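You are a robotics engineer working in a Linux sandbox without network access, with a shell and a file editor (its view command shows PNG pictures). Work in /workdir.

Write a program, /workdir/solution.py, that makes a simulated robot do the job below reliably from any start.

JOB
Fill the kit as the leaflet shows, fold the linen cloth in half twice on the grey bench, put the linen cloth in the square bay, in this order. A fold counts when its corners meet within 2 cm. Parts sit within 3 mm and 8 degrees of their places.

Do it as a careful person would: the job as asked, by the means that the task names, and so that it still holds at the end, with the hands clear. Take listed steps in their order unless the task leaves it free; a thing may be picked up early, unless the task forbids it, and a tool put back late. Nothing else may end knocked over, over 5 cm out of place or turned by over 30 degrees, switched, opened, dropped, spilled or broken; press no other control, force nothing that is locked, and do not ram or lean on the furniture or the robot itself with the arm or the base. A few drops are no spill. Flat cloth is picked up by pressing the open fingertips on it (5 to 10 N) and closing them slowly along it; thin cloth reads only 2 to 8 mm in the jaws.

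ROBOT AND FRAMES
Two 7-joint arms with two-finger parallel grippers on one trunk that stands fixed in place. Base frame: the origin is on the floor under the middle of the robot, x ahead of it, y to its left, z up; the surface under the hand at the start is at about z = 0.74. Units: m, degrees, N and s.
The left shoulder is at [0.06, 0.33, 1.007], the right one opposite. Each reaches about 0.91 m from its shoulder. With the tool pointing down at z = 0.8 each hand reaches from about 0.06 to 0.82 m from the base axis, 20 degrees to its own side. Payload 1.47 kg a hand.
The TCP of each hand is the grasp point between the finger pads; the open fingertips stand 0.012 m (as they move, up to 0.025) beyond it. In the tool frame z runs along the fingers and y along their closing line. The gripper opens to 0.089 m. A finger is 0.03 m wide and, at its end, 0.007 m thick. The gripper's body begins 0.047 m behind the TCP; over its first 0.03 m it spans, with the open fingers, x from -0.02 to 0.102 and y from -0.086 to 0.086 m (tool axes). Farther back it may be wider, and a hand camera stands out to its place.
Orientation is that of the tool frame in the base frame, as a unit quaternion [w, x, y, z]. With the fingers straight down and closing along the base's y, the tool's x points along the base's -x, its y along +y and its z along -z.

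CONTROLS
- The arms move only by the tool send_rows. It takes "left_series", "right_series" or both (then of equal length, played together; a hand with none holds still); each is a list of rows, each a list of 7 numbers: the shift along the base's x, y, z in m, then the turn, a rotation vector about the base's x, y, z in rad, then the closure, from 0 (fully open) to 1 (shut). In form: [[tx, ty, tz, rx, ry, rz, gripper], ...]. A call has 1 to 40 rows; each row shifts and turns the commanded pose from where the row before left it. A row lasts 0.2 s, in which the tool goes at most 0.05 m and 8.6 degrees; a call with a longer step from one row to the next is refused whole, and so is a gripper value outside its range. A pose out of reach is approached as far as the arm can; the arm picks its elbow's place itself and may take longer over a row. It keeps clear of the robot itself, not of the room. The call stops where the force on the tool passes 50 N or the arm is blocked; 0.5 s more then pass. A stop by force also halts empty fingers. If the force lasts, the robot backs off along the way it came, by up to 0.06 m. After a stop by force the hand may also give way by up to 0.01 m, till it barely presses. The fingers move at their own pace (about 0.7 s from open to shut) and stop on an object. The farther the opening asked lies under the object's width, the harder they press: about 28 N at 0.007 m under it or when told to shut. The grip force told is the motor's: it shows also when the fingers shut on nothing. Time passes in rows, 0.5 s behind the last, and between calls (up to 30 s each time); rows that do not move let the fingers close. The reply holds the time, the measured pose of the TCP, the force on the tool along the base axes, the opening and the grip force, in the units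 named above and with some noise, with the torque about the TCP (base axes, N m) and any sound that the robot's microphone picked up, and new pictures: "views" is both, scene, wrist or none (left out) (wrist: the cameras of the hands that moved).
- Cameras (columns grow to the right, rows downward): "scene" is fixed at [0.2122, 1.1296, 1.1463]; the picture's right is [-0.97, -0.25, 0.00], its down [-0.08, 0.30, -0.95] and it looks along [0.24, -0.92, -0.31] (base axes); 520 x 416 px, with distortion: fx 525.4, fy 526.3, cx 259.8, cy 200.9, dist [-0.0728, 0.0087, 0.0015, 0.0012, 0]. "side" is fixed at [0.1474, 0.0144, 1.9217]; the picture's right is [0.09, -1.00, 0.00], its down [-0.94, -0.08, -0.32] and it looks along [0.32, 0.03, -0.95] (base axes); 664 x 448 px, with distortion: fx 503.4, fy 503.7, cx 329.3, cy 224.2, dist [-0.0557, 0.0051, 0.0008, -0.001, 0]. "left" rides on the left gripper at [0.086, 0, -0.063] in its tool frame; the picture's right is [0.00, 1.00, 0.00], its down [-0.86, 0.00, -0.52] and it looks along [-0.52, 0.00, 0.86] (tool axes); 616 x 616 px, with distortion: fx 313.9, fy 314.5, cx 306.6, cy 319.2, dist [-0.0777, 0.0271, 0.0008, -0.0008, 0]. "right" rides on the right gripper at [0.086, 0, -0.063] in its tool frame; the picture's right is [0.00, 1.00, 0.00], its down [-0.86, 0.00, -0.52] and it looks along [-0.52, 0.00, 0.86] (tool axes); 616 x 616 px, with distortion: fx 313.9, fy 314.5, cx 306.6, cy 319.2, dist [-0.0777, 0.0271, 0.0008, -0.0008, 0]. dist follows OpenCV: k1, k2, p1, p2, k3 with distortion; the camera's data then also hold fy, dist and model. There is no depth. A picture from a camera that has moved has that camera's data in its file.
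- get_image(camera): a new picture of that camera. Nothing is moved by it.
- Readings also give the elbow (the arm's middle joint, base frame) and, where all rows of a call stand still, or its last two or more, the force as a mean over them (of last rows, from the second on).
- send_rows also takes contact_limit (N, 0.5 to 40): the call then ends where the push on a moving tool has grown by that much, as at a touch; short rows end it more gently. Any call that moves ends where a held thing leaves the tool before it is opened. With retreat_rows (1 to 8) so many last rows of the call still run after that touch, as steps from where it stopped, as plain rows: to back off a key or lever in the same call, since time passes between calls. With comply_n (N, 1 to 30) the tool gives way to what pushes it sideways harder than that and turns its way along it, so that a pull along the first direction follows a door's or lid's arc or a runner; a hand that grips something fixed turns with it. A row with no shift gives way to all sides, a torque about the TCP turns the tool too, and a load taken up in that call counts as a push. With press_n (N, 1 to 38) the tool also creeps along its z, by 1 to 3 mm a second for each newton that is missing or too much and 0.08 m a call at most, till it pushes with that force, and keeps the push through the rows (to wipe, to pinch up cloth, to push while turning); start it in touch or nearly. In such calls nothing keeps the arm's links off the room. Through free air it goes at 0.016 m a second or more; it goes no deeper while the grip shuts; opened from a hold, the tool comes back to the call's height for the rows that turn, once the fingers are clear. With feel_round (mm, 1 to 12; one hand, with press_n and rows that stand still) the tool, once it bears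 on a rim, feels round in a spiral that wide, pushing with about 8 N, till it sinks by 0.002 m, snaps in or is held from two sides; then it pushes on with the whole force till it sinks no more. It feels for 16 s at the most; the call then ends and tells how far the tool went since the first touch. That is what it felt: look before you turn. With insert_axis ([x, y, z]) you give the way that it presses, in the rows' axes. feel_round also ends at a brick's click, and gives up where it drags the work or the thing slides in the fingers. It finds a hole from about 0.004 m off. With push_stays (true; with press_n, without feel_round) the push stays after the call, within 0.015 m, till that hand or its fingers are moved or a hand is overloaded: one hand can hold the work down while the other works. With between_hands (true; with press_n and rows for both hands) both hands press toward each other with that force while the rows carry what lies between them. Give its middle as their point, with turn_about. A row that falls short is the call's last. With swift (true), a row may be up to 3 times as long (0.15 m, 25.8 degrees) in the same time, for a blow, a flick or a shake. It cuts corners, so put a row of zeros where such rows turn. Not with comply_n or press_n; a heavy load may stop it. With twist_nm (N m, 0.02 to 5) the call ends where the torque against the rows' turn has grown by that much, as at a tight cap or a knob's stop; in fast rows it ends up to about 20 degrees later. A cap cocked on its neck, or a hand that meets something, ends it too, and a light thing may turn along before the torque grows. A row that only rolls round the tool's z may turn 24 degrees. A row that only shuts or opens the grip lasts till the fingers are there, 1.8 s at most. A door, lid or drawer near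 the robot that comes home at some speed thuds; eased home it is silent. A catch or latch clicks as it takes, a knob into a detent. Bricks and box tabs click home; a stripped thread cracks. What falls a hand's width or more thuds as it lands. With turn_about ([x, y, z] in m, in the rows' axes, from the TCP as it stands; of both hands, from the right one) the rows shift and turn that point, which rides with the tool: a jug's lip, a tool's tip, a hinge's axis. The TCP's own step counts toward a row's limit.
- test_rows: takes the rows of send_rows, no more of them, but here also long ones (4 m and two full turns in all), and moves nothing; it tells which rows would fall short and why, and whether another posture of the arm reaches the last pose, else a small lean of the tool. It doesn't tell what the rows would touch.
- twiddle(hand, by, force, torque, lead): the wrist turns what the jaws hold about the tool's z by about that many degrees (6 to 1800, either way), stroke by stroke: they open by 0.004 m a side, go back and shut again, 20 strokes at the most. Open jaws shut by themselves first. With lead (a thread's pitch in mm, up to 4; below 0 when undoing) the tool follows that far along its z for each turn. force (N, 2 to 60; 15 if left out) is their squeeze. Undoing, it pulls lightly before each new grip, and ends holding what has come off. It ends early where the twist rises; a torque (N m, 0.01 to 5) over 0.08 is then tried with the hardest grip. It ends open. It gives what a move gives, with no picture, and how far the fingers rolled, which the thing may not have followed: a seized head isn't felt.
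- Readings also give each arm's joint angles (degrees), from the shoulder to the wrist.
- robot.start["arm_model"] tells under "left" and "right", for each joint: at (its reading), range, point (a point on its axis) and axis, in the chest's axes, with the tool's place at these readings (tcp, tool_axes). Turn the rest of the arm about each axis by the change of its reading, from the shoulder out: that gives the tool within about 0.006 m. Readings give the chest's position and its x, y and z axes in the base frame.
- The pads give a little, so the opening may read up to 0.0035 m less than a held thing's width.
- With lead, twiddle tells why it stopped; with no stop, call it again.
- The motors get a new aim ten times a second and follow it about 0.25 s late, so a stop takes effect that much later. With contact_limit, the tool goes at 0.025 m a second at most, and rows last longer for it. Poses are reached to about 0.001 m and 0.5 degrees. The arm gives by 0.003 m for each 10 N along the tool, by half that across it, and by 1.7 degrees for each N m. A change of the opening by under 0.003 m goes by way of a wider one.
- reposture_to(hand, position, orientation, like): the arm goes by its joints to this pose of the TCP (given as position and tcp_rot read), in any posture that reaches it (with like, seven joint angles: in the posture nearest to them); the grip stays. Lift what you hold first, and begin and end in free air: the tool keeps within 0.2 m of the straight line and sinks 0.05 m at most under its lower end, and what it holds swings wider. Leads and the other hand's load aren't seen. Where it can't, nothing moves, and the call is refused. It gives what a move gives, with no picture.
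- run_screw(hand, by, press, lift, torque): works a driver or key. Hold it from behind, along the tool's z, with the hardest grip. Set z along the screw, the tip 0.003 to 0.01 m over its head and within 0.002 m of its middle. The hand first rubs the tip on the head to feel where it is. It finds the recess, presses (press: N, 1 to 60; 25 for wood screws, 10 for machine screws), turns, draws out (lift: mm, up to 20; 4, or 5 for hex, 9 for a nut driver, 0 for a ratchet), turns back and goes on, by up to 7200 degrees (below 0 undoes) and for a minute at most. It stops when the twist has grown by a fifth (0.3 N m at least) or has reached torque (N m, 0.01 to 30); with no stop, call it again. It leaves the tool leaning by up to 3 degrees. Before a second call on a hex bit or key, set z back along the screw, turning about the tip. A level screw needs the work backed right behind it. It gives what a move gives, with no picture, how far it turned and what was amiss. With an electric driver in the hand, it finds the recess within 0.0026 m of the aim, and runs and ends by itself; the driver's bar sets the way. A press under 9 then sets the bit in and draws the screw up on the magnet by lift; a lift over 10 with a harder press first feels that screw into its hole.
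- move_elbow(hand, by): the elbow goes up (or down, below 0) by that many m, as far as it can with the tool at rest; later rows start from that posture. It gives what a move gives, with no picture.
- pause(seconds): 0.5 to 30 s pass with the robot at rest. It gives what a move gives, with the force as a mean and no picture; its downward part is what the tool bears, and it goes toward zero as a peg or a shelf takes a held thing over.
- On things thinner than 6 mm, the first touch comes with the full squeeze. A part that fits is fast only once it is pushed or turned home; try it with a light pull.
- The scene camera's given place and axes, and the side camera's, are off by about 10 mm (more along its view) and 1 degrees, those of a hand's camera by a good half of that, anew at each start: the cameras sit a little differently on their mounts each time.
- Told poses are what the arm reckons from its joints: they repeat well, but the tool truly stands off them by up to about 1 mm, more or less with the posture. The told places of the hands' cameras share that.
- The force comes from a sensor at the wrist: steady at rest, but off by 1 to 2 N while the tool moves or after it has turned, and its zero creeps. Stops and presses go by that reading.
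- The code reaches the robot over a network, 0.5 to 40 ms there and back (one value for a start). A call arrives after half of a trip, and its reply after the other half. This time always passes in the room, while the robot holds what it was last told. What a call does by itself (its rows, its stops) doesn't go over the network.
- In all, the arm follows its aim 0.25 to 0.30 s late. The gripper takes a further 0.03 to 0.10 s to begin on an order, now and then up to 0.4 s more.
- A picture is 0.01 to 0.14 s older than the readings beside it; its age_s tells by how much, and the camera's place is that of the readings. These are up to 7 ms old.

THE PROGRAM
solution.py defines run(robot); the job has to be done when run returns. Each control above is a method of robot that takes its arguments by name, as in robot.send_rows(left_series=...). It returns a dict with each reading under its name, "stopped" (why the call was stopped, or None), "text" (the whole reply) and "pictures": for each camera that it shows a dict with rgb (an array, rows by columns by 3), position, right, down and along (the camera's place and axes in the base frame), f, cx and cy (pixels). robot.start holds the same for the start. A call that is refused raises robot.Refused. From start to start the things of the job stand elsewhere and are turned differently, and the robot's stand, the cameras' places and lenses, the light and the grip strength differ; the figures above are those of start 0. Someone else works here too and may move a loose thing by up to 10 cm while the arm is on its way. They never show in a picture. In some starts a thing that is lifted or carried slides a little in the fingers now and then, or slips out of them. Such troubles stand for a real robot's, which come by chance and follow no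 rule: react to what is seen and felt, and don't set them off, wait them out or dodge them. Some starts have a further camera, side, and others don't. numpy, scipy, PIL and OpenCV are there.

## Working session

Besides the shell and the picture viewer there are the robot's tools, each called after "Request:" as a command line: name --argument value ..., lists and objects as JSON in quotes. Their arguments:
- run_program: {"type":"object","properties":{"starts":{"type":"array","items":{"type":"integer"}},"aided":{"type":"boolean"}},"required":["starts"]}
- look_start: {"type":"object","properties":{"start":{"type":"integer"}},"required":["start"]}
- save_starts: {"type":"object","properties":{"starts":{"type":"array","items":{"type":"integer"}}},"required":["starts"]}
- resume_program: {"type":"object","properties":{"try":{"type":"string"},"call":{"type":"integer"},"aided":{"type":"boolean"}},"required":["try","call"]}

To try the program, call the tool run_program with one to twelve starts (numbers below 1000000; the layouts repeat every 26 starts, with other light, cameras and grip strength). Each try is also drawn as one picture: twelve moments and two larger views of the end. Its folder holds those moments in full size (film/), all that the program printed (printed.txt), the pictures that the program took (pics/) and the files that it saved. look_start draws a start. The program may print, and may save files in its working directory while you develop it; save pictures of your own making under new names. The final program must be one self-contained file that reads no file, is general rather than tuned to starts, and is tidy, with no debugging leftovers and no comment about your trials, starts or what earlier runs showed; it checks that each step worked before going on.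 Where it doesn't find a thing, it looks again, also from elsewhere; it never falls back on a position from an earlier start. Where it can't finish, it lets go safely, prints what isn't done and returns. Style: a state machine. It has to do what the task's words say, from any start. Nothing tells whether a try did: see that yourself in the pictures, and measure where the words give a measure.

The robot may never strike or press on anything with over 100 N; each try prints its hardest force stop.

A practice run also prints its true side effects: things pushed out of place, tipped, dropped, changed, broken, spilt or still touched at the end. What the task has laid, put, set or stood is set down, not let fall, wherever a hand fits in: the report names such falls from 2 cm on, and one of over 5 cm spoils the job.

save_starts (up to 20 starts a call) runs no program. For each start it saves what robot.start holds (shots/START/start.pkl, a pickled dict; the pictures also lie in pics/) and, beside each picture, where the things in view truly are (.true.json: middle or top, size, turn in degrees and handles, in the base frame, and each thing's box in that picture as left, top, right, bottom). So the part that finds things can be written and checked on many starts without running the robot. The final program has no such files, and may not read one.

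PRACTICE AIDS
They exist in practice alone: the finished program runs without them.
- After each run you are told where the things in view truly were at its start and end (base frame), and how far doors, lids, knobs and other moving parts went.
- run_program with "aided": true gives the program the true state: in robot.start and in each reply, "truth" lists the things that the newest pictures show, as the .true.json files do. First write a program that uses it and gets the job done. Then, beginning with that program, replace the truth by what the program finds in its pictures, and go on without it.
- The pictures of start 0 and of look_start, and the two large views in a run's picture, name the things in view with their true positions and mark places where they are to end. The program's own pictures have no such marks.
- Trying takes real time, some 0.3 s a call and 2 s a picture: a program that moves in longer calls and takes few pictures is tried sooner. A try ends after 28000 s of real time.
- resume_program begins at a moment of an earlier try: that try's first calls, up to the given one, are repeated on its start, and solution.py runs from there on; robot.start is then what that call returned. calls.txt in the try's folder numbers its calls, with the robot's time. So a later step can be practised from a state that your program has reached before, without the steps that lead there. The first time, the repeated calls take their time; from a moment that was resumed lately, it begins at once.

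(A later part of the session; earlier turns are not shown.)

```bash
cd /workdir && cat src/i_folder.py
```

```text
# --------------------------------------------------------------------------
# Handling the cloth
# --------------------------------------------------------------------------

HOLD_OPENING = 0.001
HOVER = 0.08
LOOK_Z = 1.06
FREE_Z = 0.9
TRUNK_FRONT = 0.2
LEFT_STANDBY = (0.36, 0.2)
REST_OPENING = 0.035
ATTITUDES = np.array(list(itertools.product((0, 180), range(-60, 61, 15), (0, 15, 30, 42, -15))))
CLOTH_AREAS = ((0.05, -0.38), (0.2, -0.3), (0.2, -0.5), (-0.05, -0.5), (-0.05, -0.28))

# Ends of the nip's paths in the kit's frame, and the paths as distances short of them, heights and tilts.
FOLD_END, BAY_END = (0.0, -0.30), (-0.033, BAY_MIDDLE[1])
FOLD_PATH = ((0.23, 0.17, 35), (0.21, 0.12, 35), (0.158, 0.08, 35), (0.105, 0.057, 35), (0.053, 0.033, 35),
             (0.0, 0.013, 35), (0.0, 0.008, 35))
LIFT_PATH = ((0.02, 0.068, 20), (0.06, 0.2, 0))
BAY_PATH = ((0.175, 0.17, 20), (0.175, 0.12, 25), (0.13, 0.10, 30), (0.08, 0.07, 35), (0.035, 0.04, 35), (0.0, 0.013, 35))


def parked(hand, kit):
    """Where a hand waits out of the other's way."""
    place = vec(0.36, 0.5) if hand.side == "left" else kit.at(-0.03, -0.42, 0.0)[:2]
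    return Way(vec(place, LOOK_Z), tool_frame(-180.0))


def holds_cloth(hand):
    return hand.closure > 0.98 and max(0.0006, 0.0003 + FULL_OPENING * (1.0 - hand.closure)) < hand.opening < 0.02


def nip_offset(frame):
    """From the TCP to the lowest edge of the shut fingertips."""
    return frame @ vec(-0.015 * np.clip(frame[2, 0] / 0.17, -1.0, 1.0), 0.0, TIP_BEYOND_TCP)


@dataclass
class Pinch:
    """Where a hand takes the cloth, and the way in which the ridge between its pads should run."""
    hand: Hand
    point: np.ndarray
    ridge: float
    opening: float
    flap: float = 0.0  # length of the cloth that it takes up ahead of the nip
    slack: float = 0.0  # by how much the ridge may run askew
    force: float = 7.0
    snap: float = 0.0  # opening from which the fingers shut at once, to catch a lower layer too


@dataclass
class Course:
    """A way to draw hanging cloth out flat: the nips' path, with the fingers' tilt toward the trailing cloth."""
    path: np.ndarray
    tilts: np.ndarray
    back: np.ndarray
    ridge: float
    middle: np.ndarray
    cost: float


@dataclass(eq=False)
class Stance:
    """An attitude of the tool (its flip, how far it stands askew, its lean), and its waypoints at a row of places."""
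    attitude: np.ndarray
    ways: list
    cost: float

    def way(self, index, lift=0.0, **options):
        return Way(self.ways[index].position + lift * UP, self.ways[index].frame, **options)


@dataclass
class Plan:
    """For each pinch, the hand's stance at it and along the course."""
    cost: float
    pinches: list = None
    course: Course = None
    takes: list = None
    carries: list = None


def trailing_path(length, run):
    """Distances short of the end, heights and tilts, by which cloth that hangs this long is laid and dragged taut."""
    shares = np.array([1.0, 0.75, 0.5, 0.25, 0.1])
    return [(run + 0.02, length + 0.04, 40.0), *zip(run * shares, length * shares ** 0.8, 40.0 * shares)]


def combing_path(length, run):
    """Likewise for cloth that is lowered in front of the bench and drawn in over its edge."""
    return [(run, length + 0.06, 25.0), (run, 0.05, 25.0), (0.05, 0.025, 5.0)]


class Folder:
    """The steps by which the hands open, fold and carry the cloth."""

    def __init__(self, rig, scene):
        self.rig, self.scene, self.kit = rig, scene, scene.kit
        self.obstacles, self.areas = scene.obstacles(), itertools.cycle(CLOTH_AREAS)
        self.cloth, self.last_seen = None, self.kit.at(*CLOTH_AREAS[0], BENCH_Z)
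        self.back, self.doubted = heading(0.0), False

    def has_room(self, stance, opening):
        gaps = np.array([self.scene.gaps(way.position, way.frame, opening, self.obstacles) for way in stance.ways])
        return np.all(gaps > (0.015, -0.003))

    def are_apart(self, stances, opening):
        """Whether hands that stand so keep clear of each other."""
        return all(self.scene.gaps(one.position, one.frame, opening, gripper_points(other.position, other.frame, opening))[0] > 0.015
                   for one, other in itertools.permutations([stance.ways[0] for stance in stances], 2))

    def course(self, middle, yaw, side, depth, pinch, start, cost):
        """The course that ends with the cloth at its place, and with a last stroke over the pinched flap."""
        back = side * heading(yaw)
        path = np.array([*start, (0.015, 0.01, 0.0), (0.0, 0.003, 0.0), (-pinch.opening, 0.0, 0.0)])
        points = middle + (pinch.flap - depth / 2) * back + path[:, :2] @ np.array([back, UP])
        yaw += self.kit.yaw
        return Course(self.kit.to_base(points), path[:, 2], side * heading(yaw), yaw - 90.0, self.kit.to_base(middle), cost)

    def courses(self, depth, width, pinch, best_side=0):
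        """Ways to lay cloth of this size on the bench.

        Seen from the left hand toward the right one, it comes to lie on the left side (1) or on the right (-1)."""
        length = depth - pinch.flap
        for yaw, farther, side in itertools.product((0, 12, 24, 36), (0.0, 0.05, 0.1), (1, -1)):
            half = abs(turn(UP, yaw)) @ vec(depth, width, 0.0) / 2
            middle = vec(BENCH_FRONT + 0.022 + half[0] + farther, BOARD_Y[0] - 0.025 - half[1], BENCH_Z)
            starts = [(trailing_path(length, length + trail), 0.5 + (0.15 - trail) / 0.04) for trail in (0.15, 0.11, 0.07)]
            if side < 0:
                to_edge = (2 * half[0] + farther + 0.052) / heading(yaw)[0] - pinch.flap
                starts = [(combing_path(length, to_edge), 0.0), *starts[1:]]
            for start, cost in starts:
                cost += yaw / 24.0 + farther / 0.1 + 4.0 * (side == -best_side)
                course = self.course(middle, yaw, side, depth, pinch, start, cost)
                if course.path[:, 0].min() - abs(course.back[1]) * width / 2 > TRUNK_FRONT:
                    yield course

    def stances(self, pinch, points, ridge, tilts):
        """The stances in which a hand reaches all the points, tilted as given, with its ridge running this way."""
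        hand = pinch.hand
        for attitude in ATTITUDES[abs(ATTITUDES[:, 1]) <= pinch.slack]:
            flip, askew, lean = attitude
            frames = tilts @ tool_frame(ridge + flip + askew, lean)
            ways = [Way(point - nip_offset(frame), frame) for point, frame in zip(points, frames)]
            margin = min(hand.reach_margin(way.position, way.frame) for way in ways)
            if margin > 0.008 and all(hand.can_take(way.position, way.frame) for way in ways):
                yield Stance(attitude, ways, (askew / 40.0) ** 2 + (lean / 40.0) ** 2 + ramp(margin, 0.03, 0.0))

    def takes(self, pinches):
        """The best ways for the hands to stand at their pinches at one time, a few for each way to face."""
        options = [[stance for stance in self.stances(pinch, (pinch.point, pinch.point + HOVER * UP), pinch.ridge, [np.eye(3)] * 2)
                    if self.has_room(stance, pinch.opening)] for pinch in pinches]
        chosen, counts = [], Counter()
        for stances in sorted(itertools.product(*options), key=lambda stances: sum(stance.cost for stance in stances)):
            flips = tuple(stance.attitude[0] for stance in stances)
            if counts[flips] < 15 and self.are_apart(stances, pinches[0].opening):
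                counts[flips] += 1
                chosen.append(stances)
        return chosen

    def plan(self, pinches, span, courses):
        """The best way to lay the cloth by pinches that are held this far apart."""
        def strain(take, carry):
            flipped, askew, lean = carry.attitude - take.attitude
            return np.inf if flipped else take.cost + carry.cost + (askew / 25.0) ** 2 + (lean / 20.0) ** 2

        @lru_cache(maxsize=None)
        def best_carry(hand, take, carries):
            for carry in sorted(carries, key=lambda carry: strain(take, carry)):
                rolls = [hand.roll(stance.ways[0].position, stance.ways[0].frame) for stance in (take, carry)]
                if strain(take, carry) < best.cost and abs(rolls[1] - rolls[0]) < 170.0 and has_room(carry):
                    return strain(take, carry), carry
            return np.inf, None

        opening, choices, best = pinches[0].opening, self.takes(pinches), Plan(np.inf)
        has_room = lru_cache(maxsize=None)(lambda stance: self.has_room(stance, opening))
        for course in sorted(courses, key=lambda course: course.cost):
            if not choices or course.cost + sum(take.cost for take in choices[0]) > best.cost:
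                break
            tilts = np.array([turn(np.cross(course.back, UP), tilt) for tilt in course.tilts])
            options = [tuple(self.stances(pinch, course.path + (index - 0.5) * span * heading(course.ridge), course.ridge, tilts))
                       for index, pinch in enumerate(pinches)]
            for takes in choices:
                costs, carries = zip(*(best_carry(pinch.hand, *pair) for pinch, *pair in zip(pinches, takes, options)))
                if course.cost + sum(costs) < best.cost and self.are_apart(carries, opening):
                    best = Plan(course.cost + sum(costs), pinches, course, takes, carries)
        return best

    def rise(self, hand, closure=None):
        hand.move(Way(vec(hand.position[:2], max(hand.position[2], FREE_Z)), closure=closure))

    def approach(self, pinch, stance):
        """Bring the fingers over a pinch."""
        hand = pinch.hand
        self.rise(hand, closure_for(pinch.opening))
        if hand is self.rig.left and self.kit.from_base(hand.position)[1] > KIT_Y[1]:
            hand.travel(Way(vec(LEFT_STANDBY, LOOK_Z), tool_frame(-200.0)))
        hand.move(hand.within_reach(stance.way(0, FREE_Z - stance.ways[0].position[2]), 0.008), stance.way(0, HOVER))

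    def withdraw_left(self):
        hand = self.rig.left
        if self.kit.from_base(hand.position)[1] < KIT_Y[1]:
            hand.move(Way(hand.position + 0.04 * UP + 0.04 * heading(bearing(hand.shoulder - hand.position))))
            hand.travel(Way(vec(LEFT_STANDBY, LOOK_Z), tool_frame(-200.0)))
            hand.move(parked(hand, self.kit))

    def check_unmoved(self, pinch):
        """Raise if the cloth no longer lies as it did; a second doubt in a row is put down to the camera's slant."""
        try:
            moved = self.cloth.map.has_moved(ClothMap.of_bench(pinch.hand.look(), self.kit), pinch.point)
        except Trouble:
            moved = True
        self.doubted = moved and not self.doubted
        if self.doubted:
            raise Trouble("the cloth has moved")

    def check_held(self, hands):
        if not all(holds_cloth(hand) for hand in hands):
            raise Trouble("the cloth is not in the fingers")

    def take(self, pinch, stance):
        """Press the open fingertips on the cloth and close them slowly along it."""
        down = stance.way(0, 0.005, step=0.015)
        down.position += (TIP_BEYOND_TCP - tip_beyond(pinch.opening)) * down.frame[:, 2]
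        pinch.hand.move(down)
        if pinch.snap:
            closing = [Way(rows=8), Way(closure=closure_for(pinch.snap), rows=int((pinch.opening - pinch.snap) / 0.003)),
                       Way(rows=2), Way(closure=1.0)]
        else:
            closing = [Way(rows=4), Way(closure=closure_for(HOLD_OPENING), rows=int(pinch.opening / 0.0035))]
        pinch.hand.move(*closing, Way(rows=3), press_n=pinch.force, insert_axis=[0.0, 0.0, -1.0])
        self.check_held([pinch.hand])

    def lay(self, plan):
        """Pinch the cloth, lift it, draw it out along the course, and stroke the pinched ridges down."""
        if plan.course is None:
            raise Trouble("the hands cannot get at the cloth")
        hands, stands = [pinch.hand for pinch in plan.pinches], list(zip(plan.pinches, plan.takes))[::-1]
        for stand in stands:
            self.approach(*stand)
        if len(hands) == 2:
            self.check_unmoved(plan.pinches[1])
        for stand in stands:
            self.take(*stand)
        self.rig.together({hand: [take.way(0, HOVER, step=0.015), carry.way(0, step=0.02), Way(rows=5)]
                           for hand, take, carry in zip(hands, plan.takes, plan.carries)})
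        self.check_held(hands)
        self.back, self.last_seen = plan.course.back, plan.course.middle
        self.rig.together({hand: [replace(way, step=0.015) for way in carry.ways[1:-1]]
                           for hand, carry in zip(hands, plan.carries)})
        self.rig.together({hand: [Way(closure=closure_for(plan.pinches[0].opening), rows=3), Way(rows=2),
                                  carry.way(-1, step=0.008), Way(rows=2), carry.way(-1, HOVER, step=0.02)]
                           for hand, carry in zip(hands, plan.carries)})
        self.withdraw_left()

    def slide(self, strokes):
        """Press shut fingers on the cloth and draw it along; each stroke is a hand, a point and a shift."""
        stands = []
        for hand, point, shift in strokes:
            pinch = Pinch(hand, vec(point[:2], self.kit.surface(point)), bearing(shift) + 90.0, 0.004, slack=60.0)
            points = pinch.point + np.array([np.zeros(3), HOVER * UP, shift])
            stances = [stance for stance in self.stances(pinch, points, pinch.ridge, [np.eye(3)] * 3)
                       if self.has_room(stance, pinch.opening)]
            if not stances:
                raise Trouble("the hands cannot get at the cloth")
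            stands.append((pinch, min(stances, key=lambda stance: stance.cost + abs(stance.attitude[2]) / 10.0)))
        for pinch, stance in stands:
            self.approach(pinch, stance)
            pinch.hand.move(stance.way(0, 0.004, step=0.015))
        self.rig.together({hand: [Way(rows=8), Way(hand.position + shift, step=0.003), Way(rows=3)] for hand, _, shift in strokes},
                          press_n=6.0, insert_axis=[0.0, 0.0, -1.0])
        self.rig.together({hand: [Way(hand.position + HOVER * UP, step=0.02)] for hand, _, _ in strokes})
        self.withdraw_left()

    def look(self):
        """See the cloth from three sides; where it does not show, the next look goes elsewhere."""
        hand, views, yaws = self.rig.right, [], (-110.0, -180.0, -250.0)
        place, self.last_seen = self.last_seen, self.kit.at(*next(self.areas), BENCH_Z)
        self.rise(hand, 0.0)
        for yaw in yaws if hand.roll(hand.position, hand.frame) > 0 else yaws[::-1]:
            way = hand.within_reach(viewpoint(self.on_free_bench(place, 0.15), 0.32, yaw, 15.0, 12.0))
            hand.move(way) if views else hand.travel(way)
            views.append(hand.look())
        self.cloth = Cloth(views, self.kit)
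        self.last_seen = self.cloth.map.middle
        if norm(self.on_free_bench(self.last_seen, 0.15) - self.on_free_bench(place, 0.15)) > 0.09:
            raise Trouble("the cloth lies at the edge of the pictures")

    def on_free_bench(self, point, margin):
        """The nearest place on the bench right of the kit that lies this far from its ends."""
        x, y, _ = self.kit.from_base(point)
        return self.kit.at(np.clip(x, BENCH_FRONT + margin / 2, 0.25), np.clip(y, BENCH_END + margin, BOARD_Y[0] - margin / 2), BENCH_Z)

    def is_open(self):
        return self.cloth.map.lies_flat(self.cloth.map.box(self.back), CLOTH_SIDE, CLOTH_SIDE, 0.03)

    def is_folded_once(self):
        return self.cloth.map.lies_flat(self.cloth.map.box(self.back), CLOTH_SIDE / 2, CLOTH_SIDE, (0.016, 0.024))

    def corner_pinch(self, hand, corner, edge, sign):
        along, across = corner.edges[edge], corner.edges[1 - edge]
        point = corner.tip + 0.017 * along + 0.014 * across
        return Pinch(hand, vec(point[:2], self.kit.surface(point)), bearing(sign * along), 0.035, 0.03, 45.0)

    def neighbour_corners(self):
        """Pinches at the two corners that most likely end one edge, or None."""
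        def joining_edge(corner, other):
            if corner.striped:
                return int(not other.striped)
            return int(np.argmax(corner.edges @ (other.tip - corner.tip)))

        best, least = None, 0.12
        for pair in itertools.combinations(self.cloth.corners[:6], 2):
            merit = np.prod([corner.score if corner.striped else 0.55 * corner.score ** 3 for corner in pair])
            if merit > least and 0.09 < norm(pair[0].tip - pair[1].tip) < CLOTH_SIDE + 0.015:
                best, least = sorted(pair, key=lambda corner: norm(corner.tip - self.rig.left.shoulder)), merit
        return best and [self.corner_pinch(self.rig.left, best[0], joining_edge(*best), 1),
                         self.corner_pinch(self.rig.right, best[1], joining_edge(*best[::-1]), -1)]

    def plan_opening(self, pinches):
        return self.plan(pinches, 0.23, self.courses(CLOTH_SIDE, CLOTH_SIDE, pinches[0]))

    def draw_near(self, pinch):
        """Slide the corner of a pinch toward the left hand."""
        corner = min(self.cloth.corners, key=lambda corner: norm(corner.tip - pinch.point))
        point = corner.tip + 0.035 * corner.inward
        toward = self.kit.at(BENCH_FRONT + 0.06, BOARD_Y[0] - 0.06, BENCH_Z) - vec(point[:2], BENCH_Z)
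        self.slide([(self.rig.right, point, min(0.06, norm(toward)) * unit(toward))])

    def drape(self, point, ridge):
        """Lift the cloth by one point and draw it out lengthwise, so that other corners come to lie free."""
        pinch = Pinch(self.rig.right, vec(point[:2], self.kit.surface(point)), ridge, 0.035, 0.03, 60.0)
        courses = list(self.courses(1.25 * CLOTH_SIDE, 0.8 * CLOTH_SIDE, pinch))
        self.lay(min((self.plan([replace(pinch, ridge=ridge + flip)], 0.0, courses) for flip in (0.0, 180.0)),
                     key=lambda plan: plan.cost))

    def drape_by_corner(self):
        """Drape the cloth by a clear-cut corner that lies far from its middle."""
        cloth = self.cloth
        corner = max(cloth.corners, key=lambda corner: corner.score * norm(corner.tip - cloth.map.middle) ** 2, default=None)
        if corner is None:
            self.drape(cloth.map.middle, 0.0)
        else:
            self.drape(corner.tip + 0.022 * corner.inward, bearing(corner.inward) + 90.0)

    def square(self):
        """Laid cloth is askew; stretch its shorter diagonal, by a little more since it springs back."""
        corners = self.cloth.map.quadrangle(self.cloth.map.box(self.back))
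        short, long = sorted((corners[0::2], corners[1::2]), key=lambda ends: norm(ends[0] - ends[1]))
        stretch = min(0.04, (norm(long[0] - long[1]) - norm(short[0] - short[1])) / np.sqrt(2.0) + 0.015)
        left, right = sorted(short, key=lambda corner: norm(corner - self.rig.left.shoulder))
        self.slide([(hand, corner - 0.05 * outward, stretch / 2 * outward) for hand, corner, outward in
                    ((self.rig.right, right, unit(right - left)), (self.rig.left, left, unit(left - right)))])

    def fold_once(self):
        """Lift the open cloth by its middle line and lay it with the half that trailed on top."""
        box, points = self.cloth.map.box(self.back), []
        for end in (-1.0, 1.0):
            local = (self.cloth.map.outline - box.at(0.0, end)) @ np.array([box.back, end * box.across]).T
            back = np.median(local[(local[:, 0] > 0.05) & (abs(local[:, 1] + 0.03) < 0.015), 0]) - CLOTH_SIDE / 2
            across = np.median(local[(abs(local[:, 0] - back) < 0.02) & (local[:, 1] > -0.05), 1]) - 0.012
            points.append(box.at(0.0, end) + back * box.back + across * end * box.across)
        left, right = sorted(points, key=lambda point: norm(point - self.rig.left.shoulder))
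        pinches = [Pinch(hand, point, bearing(right - left), 0.04, 0.02) for hand, point in ((self.rig.left, left), (self.rig.right, right))]
        side = int(np.sign(np.cross(right - left, box.back)[2]))
        self.lay(self.plan(pinches, norm(right - left), self.courses(CLOTH_SIDE / 2, CLOTH_SIDE, pinches[0], side)))

    def draw(self, end, back, path):
        """Lead the right hand's nip through distances short of an end, heights over it and tilts."""
        ways = []
        for distance, height, tilt in path:
            frame = turn(np.cross(back, UP), tilt) @ tool_frame(bearing(back) - 90.0)
            ways.append(Way(end + distance * back + height * UP - nip_offset(frame), frame, step=0.015))
        self.rig.right.move(ways[0], Way(rows=4), *ways[1:])
        self.check_held([self.rig.right])

    def fold_twice(self):
        """Lift both layers by their middle, lay them, and let them rest on the lower finger; tells if the fold is true."""
        hand, box, back = self.rig.right, self.cloth.map.box(self.back), heading(self.kit.yaw - 90.0)
        pinch = Pinch(hand, box.middle, bearing(box.back * -np.sign(box.back[0])), 0.088, force=10.0, snap=0.03)
        stance = min(self.stances(pinch, [pinch.point], pinch.ridge, [np.eye(3)]), default=None,
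                     key=lambda stance: stance.cost + stance.attitude[0])
        if stance is None:
            raise Trouble("the hand cannot get at the cloth")
        self.approach(pinch, stance)
        self.check_unmoved(pinch)
        self.take(pinch, stance)
        hand.move(Way(hand.position + HOVER * UP, step=0.015))
        end = self.kit.at(*FOLD_END, BENCH_Z)
        self.last_seen = end + CLOTH_SIDE / 4 * back
        self.draw(end, back, FOLD_PATH)
        nipped, closing = hand.position, hand.frame[:, 1] * np.sign(hand.frame[:, 1] @ back)
        hand.move(Way(nipped + REST_OPENING / 2 * closing, closure=closure_for(REST_OPENING), rows=6), Way(rows=10))
        packet = ClothMap.of_bench(hand.look(), self.kit)
        hand.move(Way(nipped, closure=closure_for(0.006), rows=6), Way(closure=1.0), Way(rows=2))
        self.check_held([hand])
        return self.is_packet(packet, end, back)

    def is_packet(self, packet, end, back):
        """Whether no layer stands out from the twice folded cloth."""
        along, across = ((packet.outline - end) @ np.array([back, np.cross(back, UP)]).T).T
        return along.max() < 0.14 and np.ptp(across[along > along.max() - 0.05]) < 0.17

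    def stow(self):
        """Lift the folded cloth by its crease and draw it into the bay."""
        hand = self.rig.right
        self.draw(self.kit.at(*FOLD_END, BENCH_Z), heading(self.kit.yaw - 90.0), LIFT_PATH)
        self.draw(self.kit.at(*BAY_END, FLOOR_Z), heading(self.kit.yaw), BAY_PATH)
        drawn_back = hand.position - 0.06 * hand.frame[:, 2]
        hand.move(Way(closure=closure_for(0.02), rows=4), Way(rows=2), Way(drawn_back, step=0.008), Way(drawn_back + 0.05 * UP))

    def look_into_bay(self):
        hand = self.rig.right
        self.rise(hand, 0.0)
        hand.move(hand.within_reach(viewpoint(self.kit.at(*BAY_MIDDLE, FLOOR_Z), 0.25, -150.0, 10.0, 12.0)))
        return ClothMap.of_bay(hand.look(), self.kit)

    def is_stowed(self, packet):
        """Whether the cloth in the bay lies within it and is still folded."""
        places = self.kit.from_base(packet.outline)[:, :2]
        inside = np.all(abs(places - BAY_MIDDLE) < BAY_X[1] + 0.008)
        return inside and packet.lies_flat(packet.box(heading(self.kit.yaw)), CLOTH_SIDE / 2, CLOTH_SIDE / 2, 0.03)

    def let_go(self):
        """Lower the cloth to the bench if it is held, open the fingers and lift the hands clear."""
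        left, right = self.rig.left, self.rig.right
        hands = (right, left) if holds_cloth(left) and not holds_cloth(right) else (left, right)
        for hand in hands:
            if hand is hands[1] and holds_cloth(hand):
                self.last_seen = self.on_free_bench(hand.position, 0.16)
                if hand.position[2] > RIM_Z + 0.03:
                    over = vec(self.last_seen[:2], max(hand.position[2], FREE_Z + 0.05))
                    hand.move(Way(vec(hand.position[:2], over[2])), hand.within_reach(Way(over, hand.frame), 0.008))
                    hand.move(Way(vec(hand.position[:2], BENCH_Z + 0.04), step=0.01), contact_limit=5.0)
            hand.move(Way(closure=min(hand.closure, closure_for(0.035)), rows=3), Way(rows=2))
            self.rise(hand)
            if hand is left:
                self.withdraw_left()
```

```bash
cd /workdir && cat src/h_cloth.py src/z_job.py
```

```text
# --------------------------------------------------------------------------
# Seeing the cloth
# --------------------------------------------------------------------------

CLOTH_SIDE = 0.27
CELL = 0.001
MAP_ORIGIN = np.array([BENCH_FRONT + 0.002, BENCH_END + 0.01])
MAP_GRID = level_grid(np.arange(MAP_ORIGIN[0], 0.42, CELL), np.arange(MAP_ORIGIN[1], BAY_Y[1] + 0.006, CELL), 0.0)
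TAN_HUE = (0.19, -0.335)
BLUE_HUE = (-0.34, 0.30)


@dataclass
class Corner:
    """A corner of the cloth's outline, with the directions of its two edges."""
    tip: np.ndarray
    edges: np.ndarray  # the bluer one first
    blue: np.ndarray  # for each edge, how much of it is lined by a stripe
    score: float

    @property
    def inward(self):
        return unit(self.edges.sum(0))

    @property
    def striped(self):
        return self.blue[0] > 0.6 and self.blue[1] < 0.5


@dataclass
class Box:
    """The smallest rectangle around the cloth's outline."""
    middle: np.ndarray
    back: np.ndarray  # toward the edge that trailed when the cloth was laid
    depth: float
    width: float

    @property
    def across(self):
        return np.cross(self.back, UP)

    def at(self, back, across):
        """The point at these shares of the way from the middle to the sides."""
        return self.middle + back * self.depth / 2 * self.back + across * self.width / 2 * self.across


def disc(radius):
    return cv2.getStructuringElement(cv2.MORPH_ELLIPSE, (2 * radius + 1,) * 2)


def bench_hue(hues):
    """The least tan of the frequent hues."""
    if len(hues) < 100:
        raise Trouble("the bench does not show")
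    tries = hues[::len(hues) // 50]
    counts = np.sum(norm(hues - tries[:, None]) < 0.08, 1)
    frequent = tries[counts > 0.3 * counts.max()]
    best = frequent[np.argmin(frequent @ TAN_HUE)]
    return np.median(hues[norm(hues - best) < 0.15], 0)


class ClothMap:
    """The bay and the bench right of it from above: where it shows, where there is cloth, and where its stripes."""

    def __init__(self, kit, shown, cloth, blue):
        self.kit, self.shown, self.cloth, self.blue = kit, shown, cloth, blue
        mask = cv2.morphologyEx(np.uint8(cloth > 0.5), cv2.MORPH_OPEN, disc(1))
        contours = cv2.findContours(mask, cv2.RETR_EXTERNAL, cv2.CHAIN_APPROX_NONE)[0]
        contour = max(contours, key=cv2.contourArea, default=np.zeros((1, 1, 2), np.int32))
        self.mask = cv2.drawContours(np.zeros_like(mask), [contour], 0, 1, -1)
        self.area = self.mask.sum() * CELL ** 2
        if self.area < 0.004:
            raise Trouble("the cloth does not show")
        self.outline = self.to_base(contour[:, 0])
        self.middle = self.to_base(np.argwhere(self.mask).mean(0)[::-1])

    @classmethod
    def of_bench(cls, view, kit):
        ground = kit.to_base(MAP_GRID)
        ground[..., 2] = kit.surface(ground) + 0.001
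        shown = (view.sample(view.clear, ground) > 0.99) & (kit.surface(ground, 0.003) <= BOARD_Z)
        hue = view.sample(view.tones, ground)[..., 1:]
        hue = hue - bench_hue(hue[shown & (ground[..., 2] < BOARD_Z)][::20])
        redder_than_tan = hue @ unit((-TAN_HUE[1], TAN_HUE[0]))
        tan = ramp(hue @ unit(TAN_HUE) / norm(TAN_HUE), 0.25, 0.75)
        tan *= ramp(redder_than_tan, np.where(kit.surface(ground, 0.012) > BENCH_Z, 0.16, 0.5), 0.08)
        blue = ramp(hue @ unit(BLUE_HUE) / norm(BLUE_HUE), 0.2, 0.6)
        return cls(kit, shown, cv2.morphologyEx(np.maximum(tan, blue), cv2.MORPH_CLOSE, disc(2)) * shown, blue * shown)

    @classmethod
    def of_bay(cls, view, kit):
        """The cloth is less red than wood that is as dark."""
        ground, (x, y, _) = kit.to_base(MAP_GRID + (FLOOR_Z + 0.004) * UP), np.moveaxis(MAP_GRID, -1, 0)
        shown = (view.sample(view.clear, ground) > 0.99) & (abs(x) < KIT_X[1]) & (y > KIT_Y[0])
        if not shown.any():
            raise Trouble("the bay does not show")
        warmth = view.sample(view.tones, ground) @ np.float32([0.3, 1.0, 0.0])
        cloth = ramp(np.percentile(warmth[shown], 80) - blur(warmth, 1.0), 0.05, 0.11)
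        return cls(kit, shown, cv2.morphologyEx(cloth * shown, cv2.MORPH_OPEN, disc(4)), np.zeros_like(cloth))

    @classmethod
    def agreed(cls, maps):
        """What several maps have in common."""
        looks = np.sum([each.shown for each in maps], 0)
        cloth = np.min([np.where(each.shown, each.cloth, looks > 0) for each in maps], 0)
        return cls(maps[0].kit, looks > 0, cloth, np.sum([each.blue for each in maps], 0) / np.maximum(looks, 1))

    def to_base(self, pixels):
        places = MAP_ORIGIN + CELL * np.asarray(pixels, float)[..., ::-1]
        return self.kit.to_base(np.concatenate([places, np.full_like(places[..., :1], BENCH_Z)], -1))

    def at(self, image, points):
        return sample(np.float32(image), ((self.kit.from_base(points)[..., :2] - MAP_ORIGIN) / CELL)[..., ::-1])

    def box(self, toward):
        (x, y), size, angle = cv2.minAreaRect(np.float32(self.outline[:, :2]))
        quarters = round(wrap(bearing(toward) - angle) / 90.0)
        return Box(vec(x, y, BENCH_Z), heading(angle + 90.0 * quarters), size[quarters % 2], size[1 - quarters % 2])

    def gap(self, point):
        return norm((self.outline - point)[:, :2]).min()

    def lies_flat(self, box, depth, width, slack):
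        """Whether the cloth fills its box, and that is of this size, or larger by slack at the most."""
        spare = vec(box.depth - depth, box.width - width)
        return self.area > 0.9 * box.depth * box.width and spare.min() > -0.015 and np.all(spare < slack)

    def quadrangle(self, box):
        """Where the lines through the four sides meet, in order round the cloth."""
        lines = []
        for quarter in range(4):
            outward, along = (turn(UP, 90.0 * quarter) @ side for side in (box.back, box.across))
            depth, width = (box.width, box.depth) if quarter % 2 else (box.depth, box.width)
            u, v = ((self.outline - box.middle) @ np.array([along, outward]).T).T
            side = (abs(u) < 0.36 * width) & (v > depth / 2 - 0.04)
            offset, slope = least_squares(lambda line: 1000.0 * (line[0] + line[1] * u[side] - v[side]),
                                          (depth / 2, 0.0), loss="soft_l1").x
            lines.append(vec((outward - slope * along)[:2], offset))
        pairs = np.stack([lines, np.roll(lines, 1, 0)], 1)
        return box.middle + np.linalg.solve(pairs[..., :2], pairs[..., 2:])[..., 0] @ np.eye(3)[:2]

    def has_moved(self, later, around):
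        """Whether a later map shows the outline elsewhere near a place."""
        near = self.outline[(norm(self.outline - around) < 0.1) & (later.at(later.shown, self.outline) > 0.99)]
        return len(near) > 50 and np.percentile([later.gap(point) for point in near[::5]], 35) > 0.007

    @cached_property
    def corners(self):
        """The corners of the outline that are about right-angled, the most clear-cut first."""
        path = ndimage.gaussian_filter1d(self.outline, 1.0, 0, mode="wrap")
        lengths = np.cumsum(norm(path - np.roll(path, 1, 0)))
        reach, found = np.arange(0.004, 0.0221, 0.001), []
        for here in np.arange(0.0, lengths[-1], 0.0015):
            arms = np.stack([np.interp(here + np.outer((-1, 1), reach), lengths, axis, period=lengths[-1])
                             for axis in path.T], -1)
            middles, edges = arms.mean(1), unit(np.einsum("ijk,j->ik", arms, reach - reach.mean()))
            angle = angle_between(*edges)
            if not 45.0 < angle < 120.0:
                continue
            along = np.linalg.solve(np.column_stack([edges[0, :2], -edges[1, :2]]), (middles[1] - middles[0])[:2])
            tip = middles[0] + along[0] * edges[0]
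            inward = unit(edges.sum(0))
            if self.at(self.mask, tip + 0.012 * inward) < 0.5 or self.at(self.shown, tip + 0.01 * circle(8)).min() < 0.5:
                continue
            crooked = np.sqrt(np.mean(norm(np.cross(arms - middles[:, None], edges[:, None])) ** 2))
            flaws = vec((angle - 85.0) / 30.0, crooked / 0.001, norm(self.outline - tip).min() / 0.004)
            sideways = unit(inward - (edges @ inward)[:, None] * edges)
            blue = self.at(self.blue, tip + edges[:, None] * (reach + 0.004)[:, None] + 0.0035 * sideways[:, None]).mean(1)
            order = np.argsort(-blue)
            found.append(Corner(tip, edges[order], blue[order], float(np.exp(-0.5 * flaws @ flaws))))
        corners = []
        for corner in sorted(found, key=lambda corner: -corner.score):
            if all(norm(corner.tip - other.tip) > 0.015 for other in corners):
                corners.append(corner)
        return corners


class Cloth:
    """The cloth as several views show it."""

    def __init__(self, views, kit):
        self.views, self.maps = views, [ClothMap.of_bench(view, kit) for view in views]
        self.map = ClothMap.agreed(self.maps)

    @cached_property
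    def corners(self):
        """Corners that the views agree on, each at its height over the bench, the most clear-cut first."""
        heights, found = np.arange(0.0, 0.04, 0.001), []
        sightings = [(corner, view, corner.tip + np.outer(heights / (view.place[2] - BENCH_Z), view.place - corner.tip))
                     for view, each in zip(self.views, self.maps) for corner in each.corners]
        for corner, _, ray in sightings:
            support = np.array([other.score * np.exp(-0.5 * (norm(other_ray - ray) / 0.004) ** 2)
                                * (other.inward @ corner.inward > 0.7) for other, _, other_ray in sightings])
            level = np.argmax(support.sum(0) - heights)
            weights = support[:, level] / support[:, level].sum()
            tip, blue = (weights @ np.array(values) for values in zip(*((s[2][level], s[0].blue) for s in sightings)))
            score = support[:, level].sum() / len(self.views) * np.exp(-heights[level] / 0.04)
            found.append((score + 0.1 * corner.score, Corner(tip, corner.edges, blue, score)))
        corners = []
        for _, corner in sorted(found, key=lambda entry: -entry[0]):
            if all(norm((corner.tip - other.tip)[:2]) > 0.02 for other in corners):
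                corners.append(corner)
        return corners


# --------------------------------------------------------------------------
# The job
# --------------------------------------------------------------------------

# For each hand: places (x, y, yaw) from which to look for the kit, and views (y on the kit, yaw) to calibrate by.
OVERLOOKS = {"left": ((0.42, 0.2, -200.0), (0.40, 0.05, -230.0), (0.45, 0.3, -160.0)),
             "right": ((0.45, 0.05, -150.0), (0.42, 0.15, -130.0), (0.45, -0.05, -170.0))}
CALIBRATION_LOOKS = {"left": ((0.15, -110.0), (0.02, -190.0), (0.16, -200.0), (0.09, -290.0)),
                     "right": ((0.09, -50.0), (0.09, -130.0), (0.09, -210.0))}


class State(Enum):
    SIGHT_RIGHT = auto()
    SIGHT_LEFT = auto()
    NEXT_PART = auto()
    SEARCH_PARTS = auto()
    INSPECT_PART = auto()
    PICK_PART = auto()
    PUT_PART = auto()
    RECOVER_PART = auto()
    CHECK_KIT = auto()
    FIND_CLOTH = auto()
    OPEN_CLOTH = auto()
    DRAPE_CLOTH = auto()
    SQUARE_CLOTH = auto()
    FOLD_ONCE = auto()
    FOLD_TWICE = auto()
    STOW_CLOTH = auto()
    CHECK_BAY = auto()
    RECOVER_CLOTH = auto()
    GIVE_UP = auto()
    END = auto()


# For each state: how often it may be entered (for each part), and what follows trouble in it.
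RULES = {
    State.SIGHT_RIGHT: (6, State.SIGHT_RIGHT),
    State.SIGHT_LEFT: (6, State.SIGHT_LEFT),
    State.NEXT_PART: (99, State.RECOVER_PART),
    State.SEARCH_PARTS: (14, State.RECOVER_PART),
    State.INSPECT_PART: (12, State.RECOVER_PART),
    State.PICK_PART: (10, State.RECOVER_PART),
    State.PUT_PART: (10, State.RECOVER_PART),
    State.RECOVER_PART: (20, State.RECOVER_PART),
    State.CHECK_KIT: (8, State.RECOVER_PART),
    State.FIND_CLOTH: (60, State.FIND_CLOTH),
    State.OPEN_CLOTH: (30, State.RECOVER_CLOTH),
    State.DRAPE_CLOTH: (15, State.RECOVER_CLOTH),
    State.SQUARE_CLOTH: (10, State.RECOVER_CLOTH),
    State.FOLD_ONCE: (10, State.RECOVER_CLOTH),
    State.FOLD_TWICE: (8, State.RECOVER_CLOTH),
    State.STOW_CLOTH: (6, State.RECOVER_CLOTH),
    State.CHECK_BAY: (10, State.RECOVER_CLOTH),
    State.RECOVER_CLOTH: (25, State.RECOVER_CLOTH),
    State.GIVE_UP: (1, State.END),
}


class Job:
    """The state machine: each state is the method of its name and returns the next state."""

    def __init__(self, robot):
        self.rig = Rig(robot)
        self.filler = self.folder = self.part = None
        self.squared = self.stowed = False
        self.nudges = 0
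        self.visits, self.state = Counter(), State.SIGHT_RIGHT

    def run(self):
        while self.state is not State.END:
            self.visits[self.state, self.part] += 1
            if self.visit > RULES[self.state][0]:
                self.state = State.GIVE_UP
            try:
                self.state = getattr(self, self.state.name.lower())()
            except Trouble as trouble:
                print(f"{self.state.name}: {trouble}")
                self.state = RULES[self.state][1]

    @property
    def visit(self):
        return self.visits[self.state, self.part]

    def sight(self, hand):
        """Find the kit with a hand's camera, and calibrate that on the empty pockets."""
        x, y, yaw = OVERLOOKS[hand.side][(self.visit - 1) % 3]
        hand.travel(Way(vec(x, y, LOOK_Z), tool_frame(yaw, 12.0)))
        views = [hand.look()]
        score, kit, _ = match_pockets(views[0], LEAFLET, (x, y), 0.3)
        if score < 0.55:
            raise Trouble("the kit does not show")
        for y, yaw in CALIBRATION_LOOKS[hand.side]:
            hand.move(hand.within_reach(viewpoint(kit.at(0.0, y, RIM_Z), 0.25, yaw, 25.0)))
            views.append(hand.look())
        kit, hand.mount_error = calibrate(views, kit.at(0.0, 0.09, 0.0))
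        hand.colour_cast = colour_cast(views, kit)
        return kit

    def sight_right(self):
        self.rig.left.travel(parked(self.rig.left, None))
        kit = self.sight(self.rig.right)
        self.rig.right.travel(parked(self.rig.right, kit))
        return State.SIGHT_LEFT

    def sight_left(self):
        self.filler = Filler(self.rig.left, Scene(self.rig, self.sight(self.rig.left)))
        return State.NEXT_PART

    def next_part(self):
        placements = self.filler.scene.placements
        self.part = next((part for part in LEAFLET if part not in self.filler.seated), None)
        if self.part is None:
            return State.CHECK_KIT
        placement = placements.get(self.part)
        if placement is None or (len(placements) < len(LEAFLET) and self.visits[State.SEARCH_PARTS, self.part] < 3):
            return State.SEARCH_PARTS
        plain = placement.tilt < 1.0 and placement.score > SURE_SCORE and not self.visits[State.PICK_PART, self.part]
        return State.PICK_PART if plain else State.INSPECT_PART

    def search_parts(self):
        self.filler.survey()
        return State.NEXT_PART

    def inspect_part(self):
        self.filler.inspect(self.part)
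        return State.NEXT_PART if self.part in self.filler.seated else State.PICK_PART

    def pick_part(self):
        self.filler.pick(self.part)
        return State.PUT_PART

    def put_part(self):
        self.filler.put()
        return State.NEXT_PART

    def recover_part(self):
        filler = self.filler
        filler.rise()
        if filler.grip and not filler.holds():
            filler.grip, filler.lost_at = None, filler.hand.position
        if not filler.grip:
            return State.NEXT_PART
        if self.visits[State.PUT_PART, self.part] % 2 == 0:
            filler.target = filler.parking(self.part)
        return State.PUT_PART

    def check_kit(self):
        if not self.filler.check_kit():
            return State.NEXT_PART
        self.filler.go(parked(self.rig.left, self.filler.kit))
        self.folder = Folder(self.rig, self.filler.scene)
        return State.END if self.stowed else State.FIND_CLOTH

    def find_cloth(self):
        self.folder.look()
        if self.folder.is_folded_once():
            return State.FOLD_TWICE
        if self.folder.is_open():
            return State.FOLD_ONCE if self.squared else State.SQUARE_CLOTH
        self.squared = False
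        return State.OPEN_CLOTH

    def open_cloth(self):
        pinches = self.folder.neighbour_corners()
        if pinches is None:
            return State.DRAPE_CLOTH
        plan = self.folder.plan_opening(pinches)
        if plan.course is not None:
            self.folder.lay(plan)
        elif self.nudges < 3:
            self.nudges += 1
            self.folder.draw_near(pinches[0])
        else:
            return State.DRAPE_CLOTH
        return State.FIND_CLOTH

    def drape_cloth(self):
        self.nudges = 0
        self.folder.drape_by_corner()
        return State.FIND_CLOTH

    def square_cloth(self):
        self.squared = True
        self.folder.square()
        return State.FIND_CLOTH

    def fold_once(self):
        self.folder.fold_once()
        return State.FIND_CLOTH

    def fold_twice(self):
        if not self.folder.fold_twice():
            raise Trouble("the corners do not meet")
        return State.STOW_CLOTH

    def stow_cloth(self):
        self.folder.stow()
        return State.CHECK_BAY

    def check_bay(self):
        packet = self.folder.look_into_bay()
        self.stowed = self.folder.is_stowed(packet)
        if not self.stowed:
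            self.folder.drape(packet.middle, 0.0)
            return State.FIND_CLOTH
        self.rig.right.travel(parked(self.rig.right, self.folder.kit))
        return State.CHECK_KIT

    def recover_cloth(self):
        self.folder.let_go()
        return State.FIND_CLOTH

    def give_up(self):
        print("Not done")
        return State.END


def run(robot):
    Job(robot).run()
```

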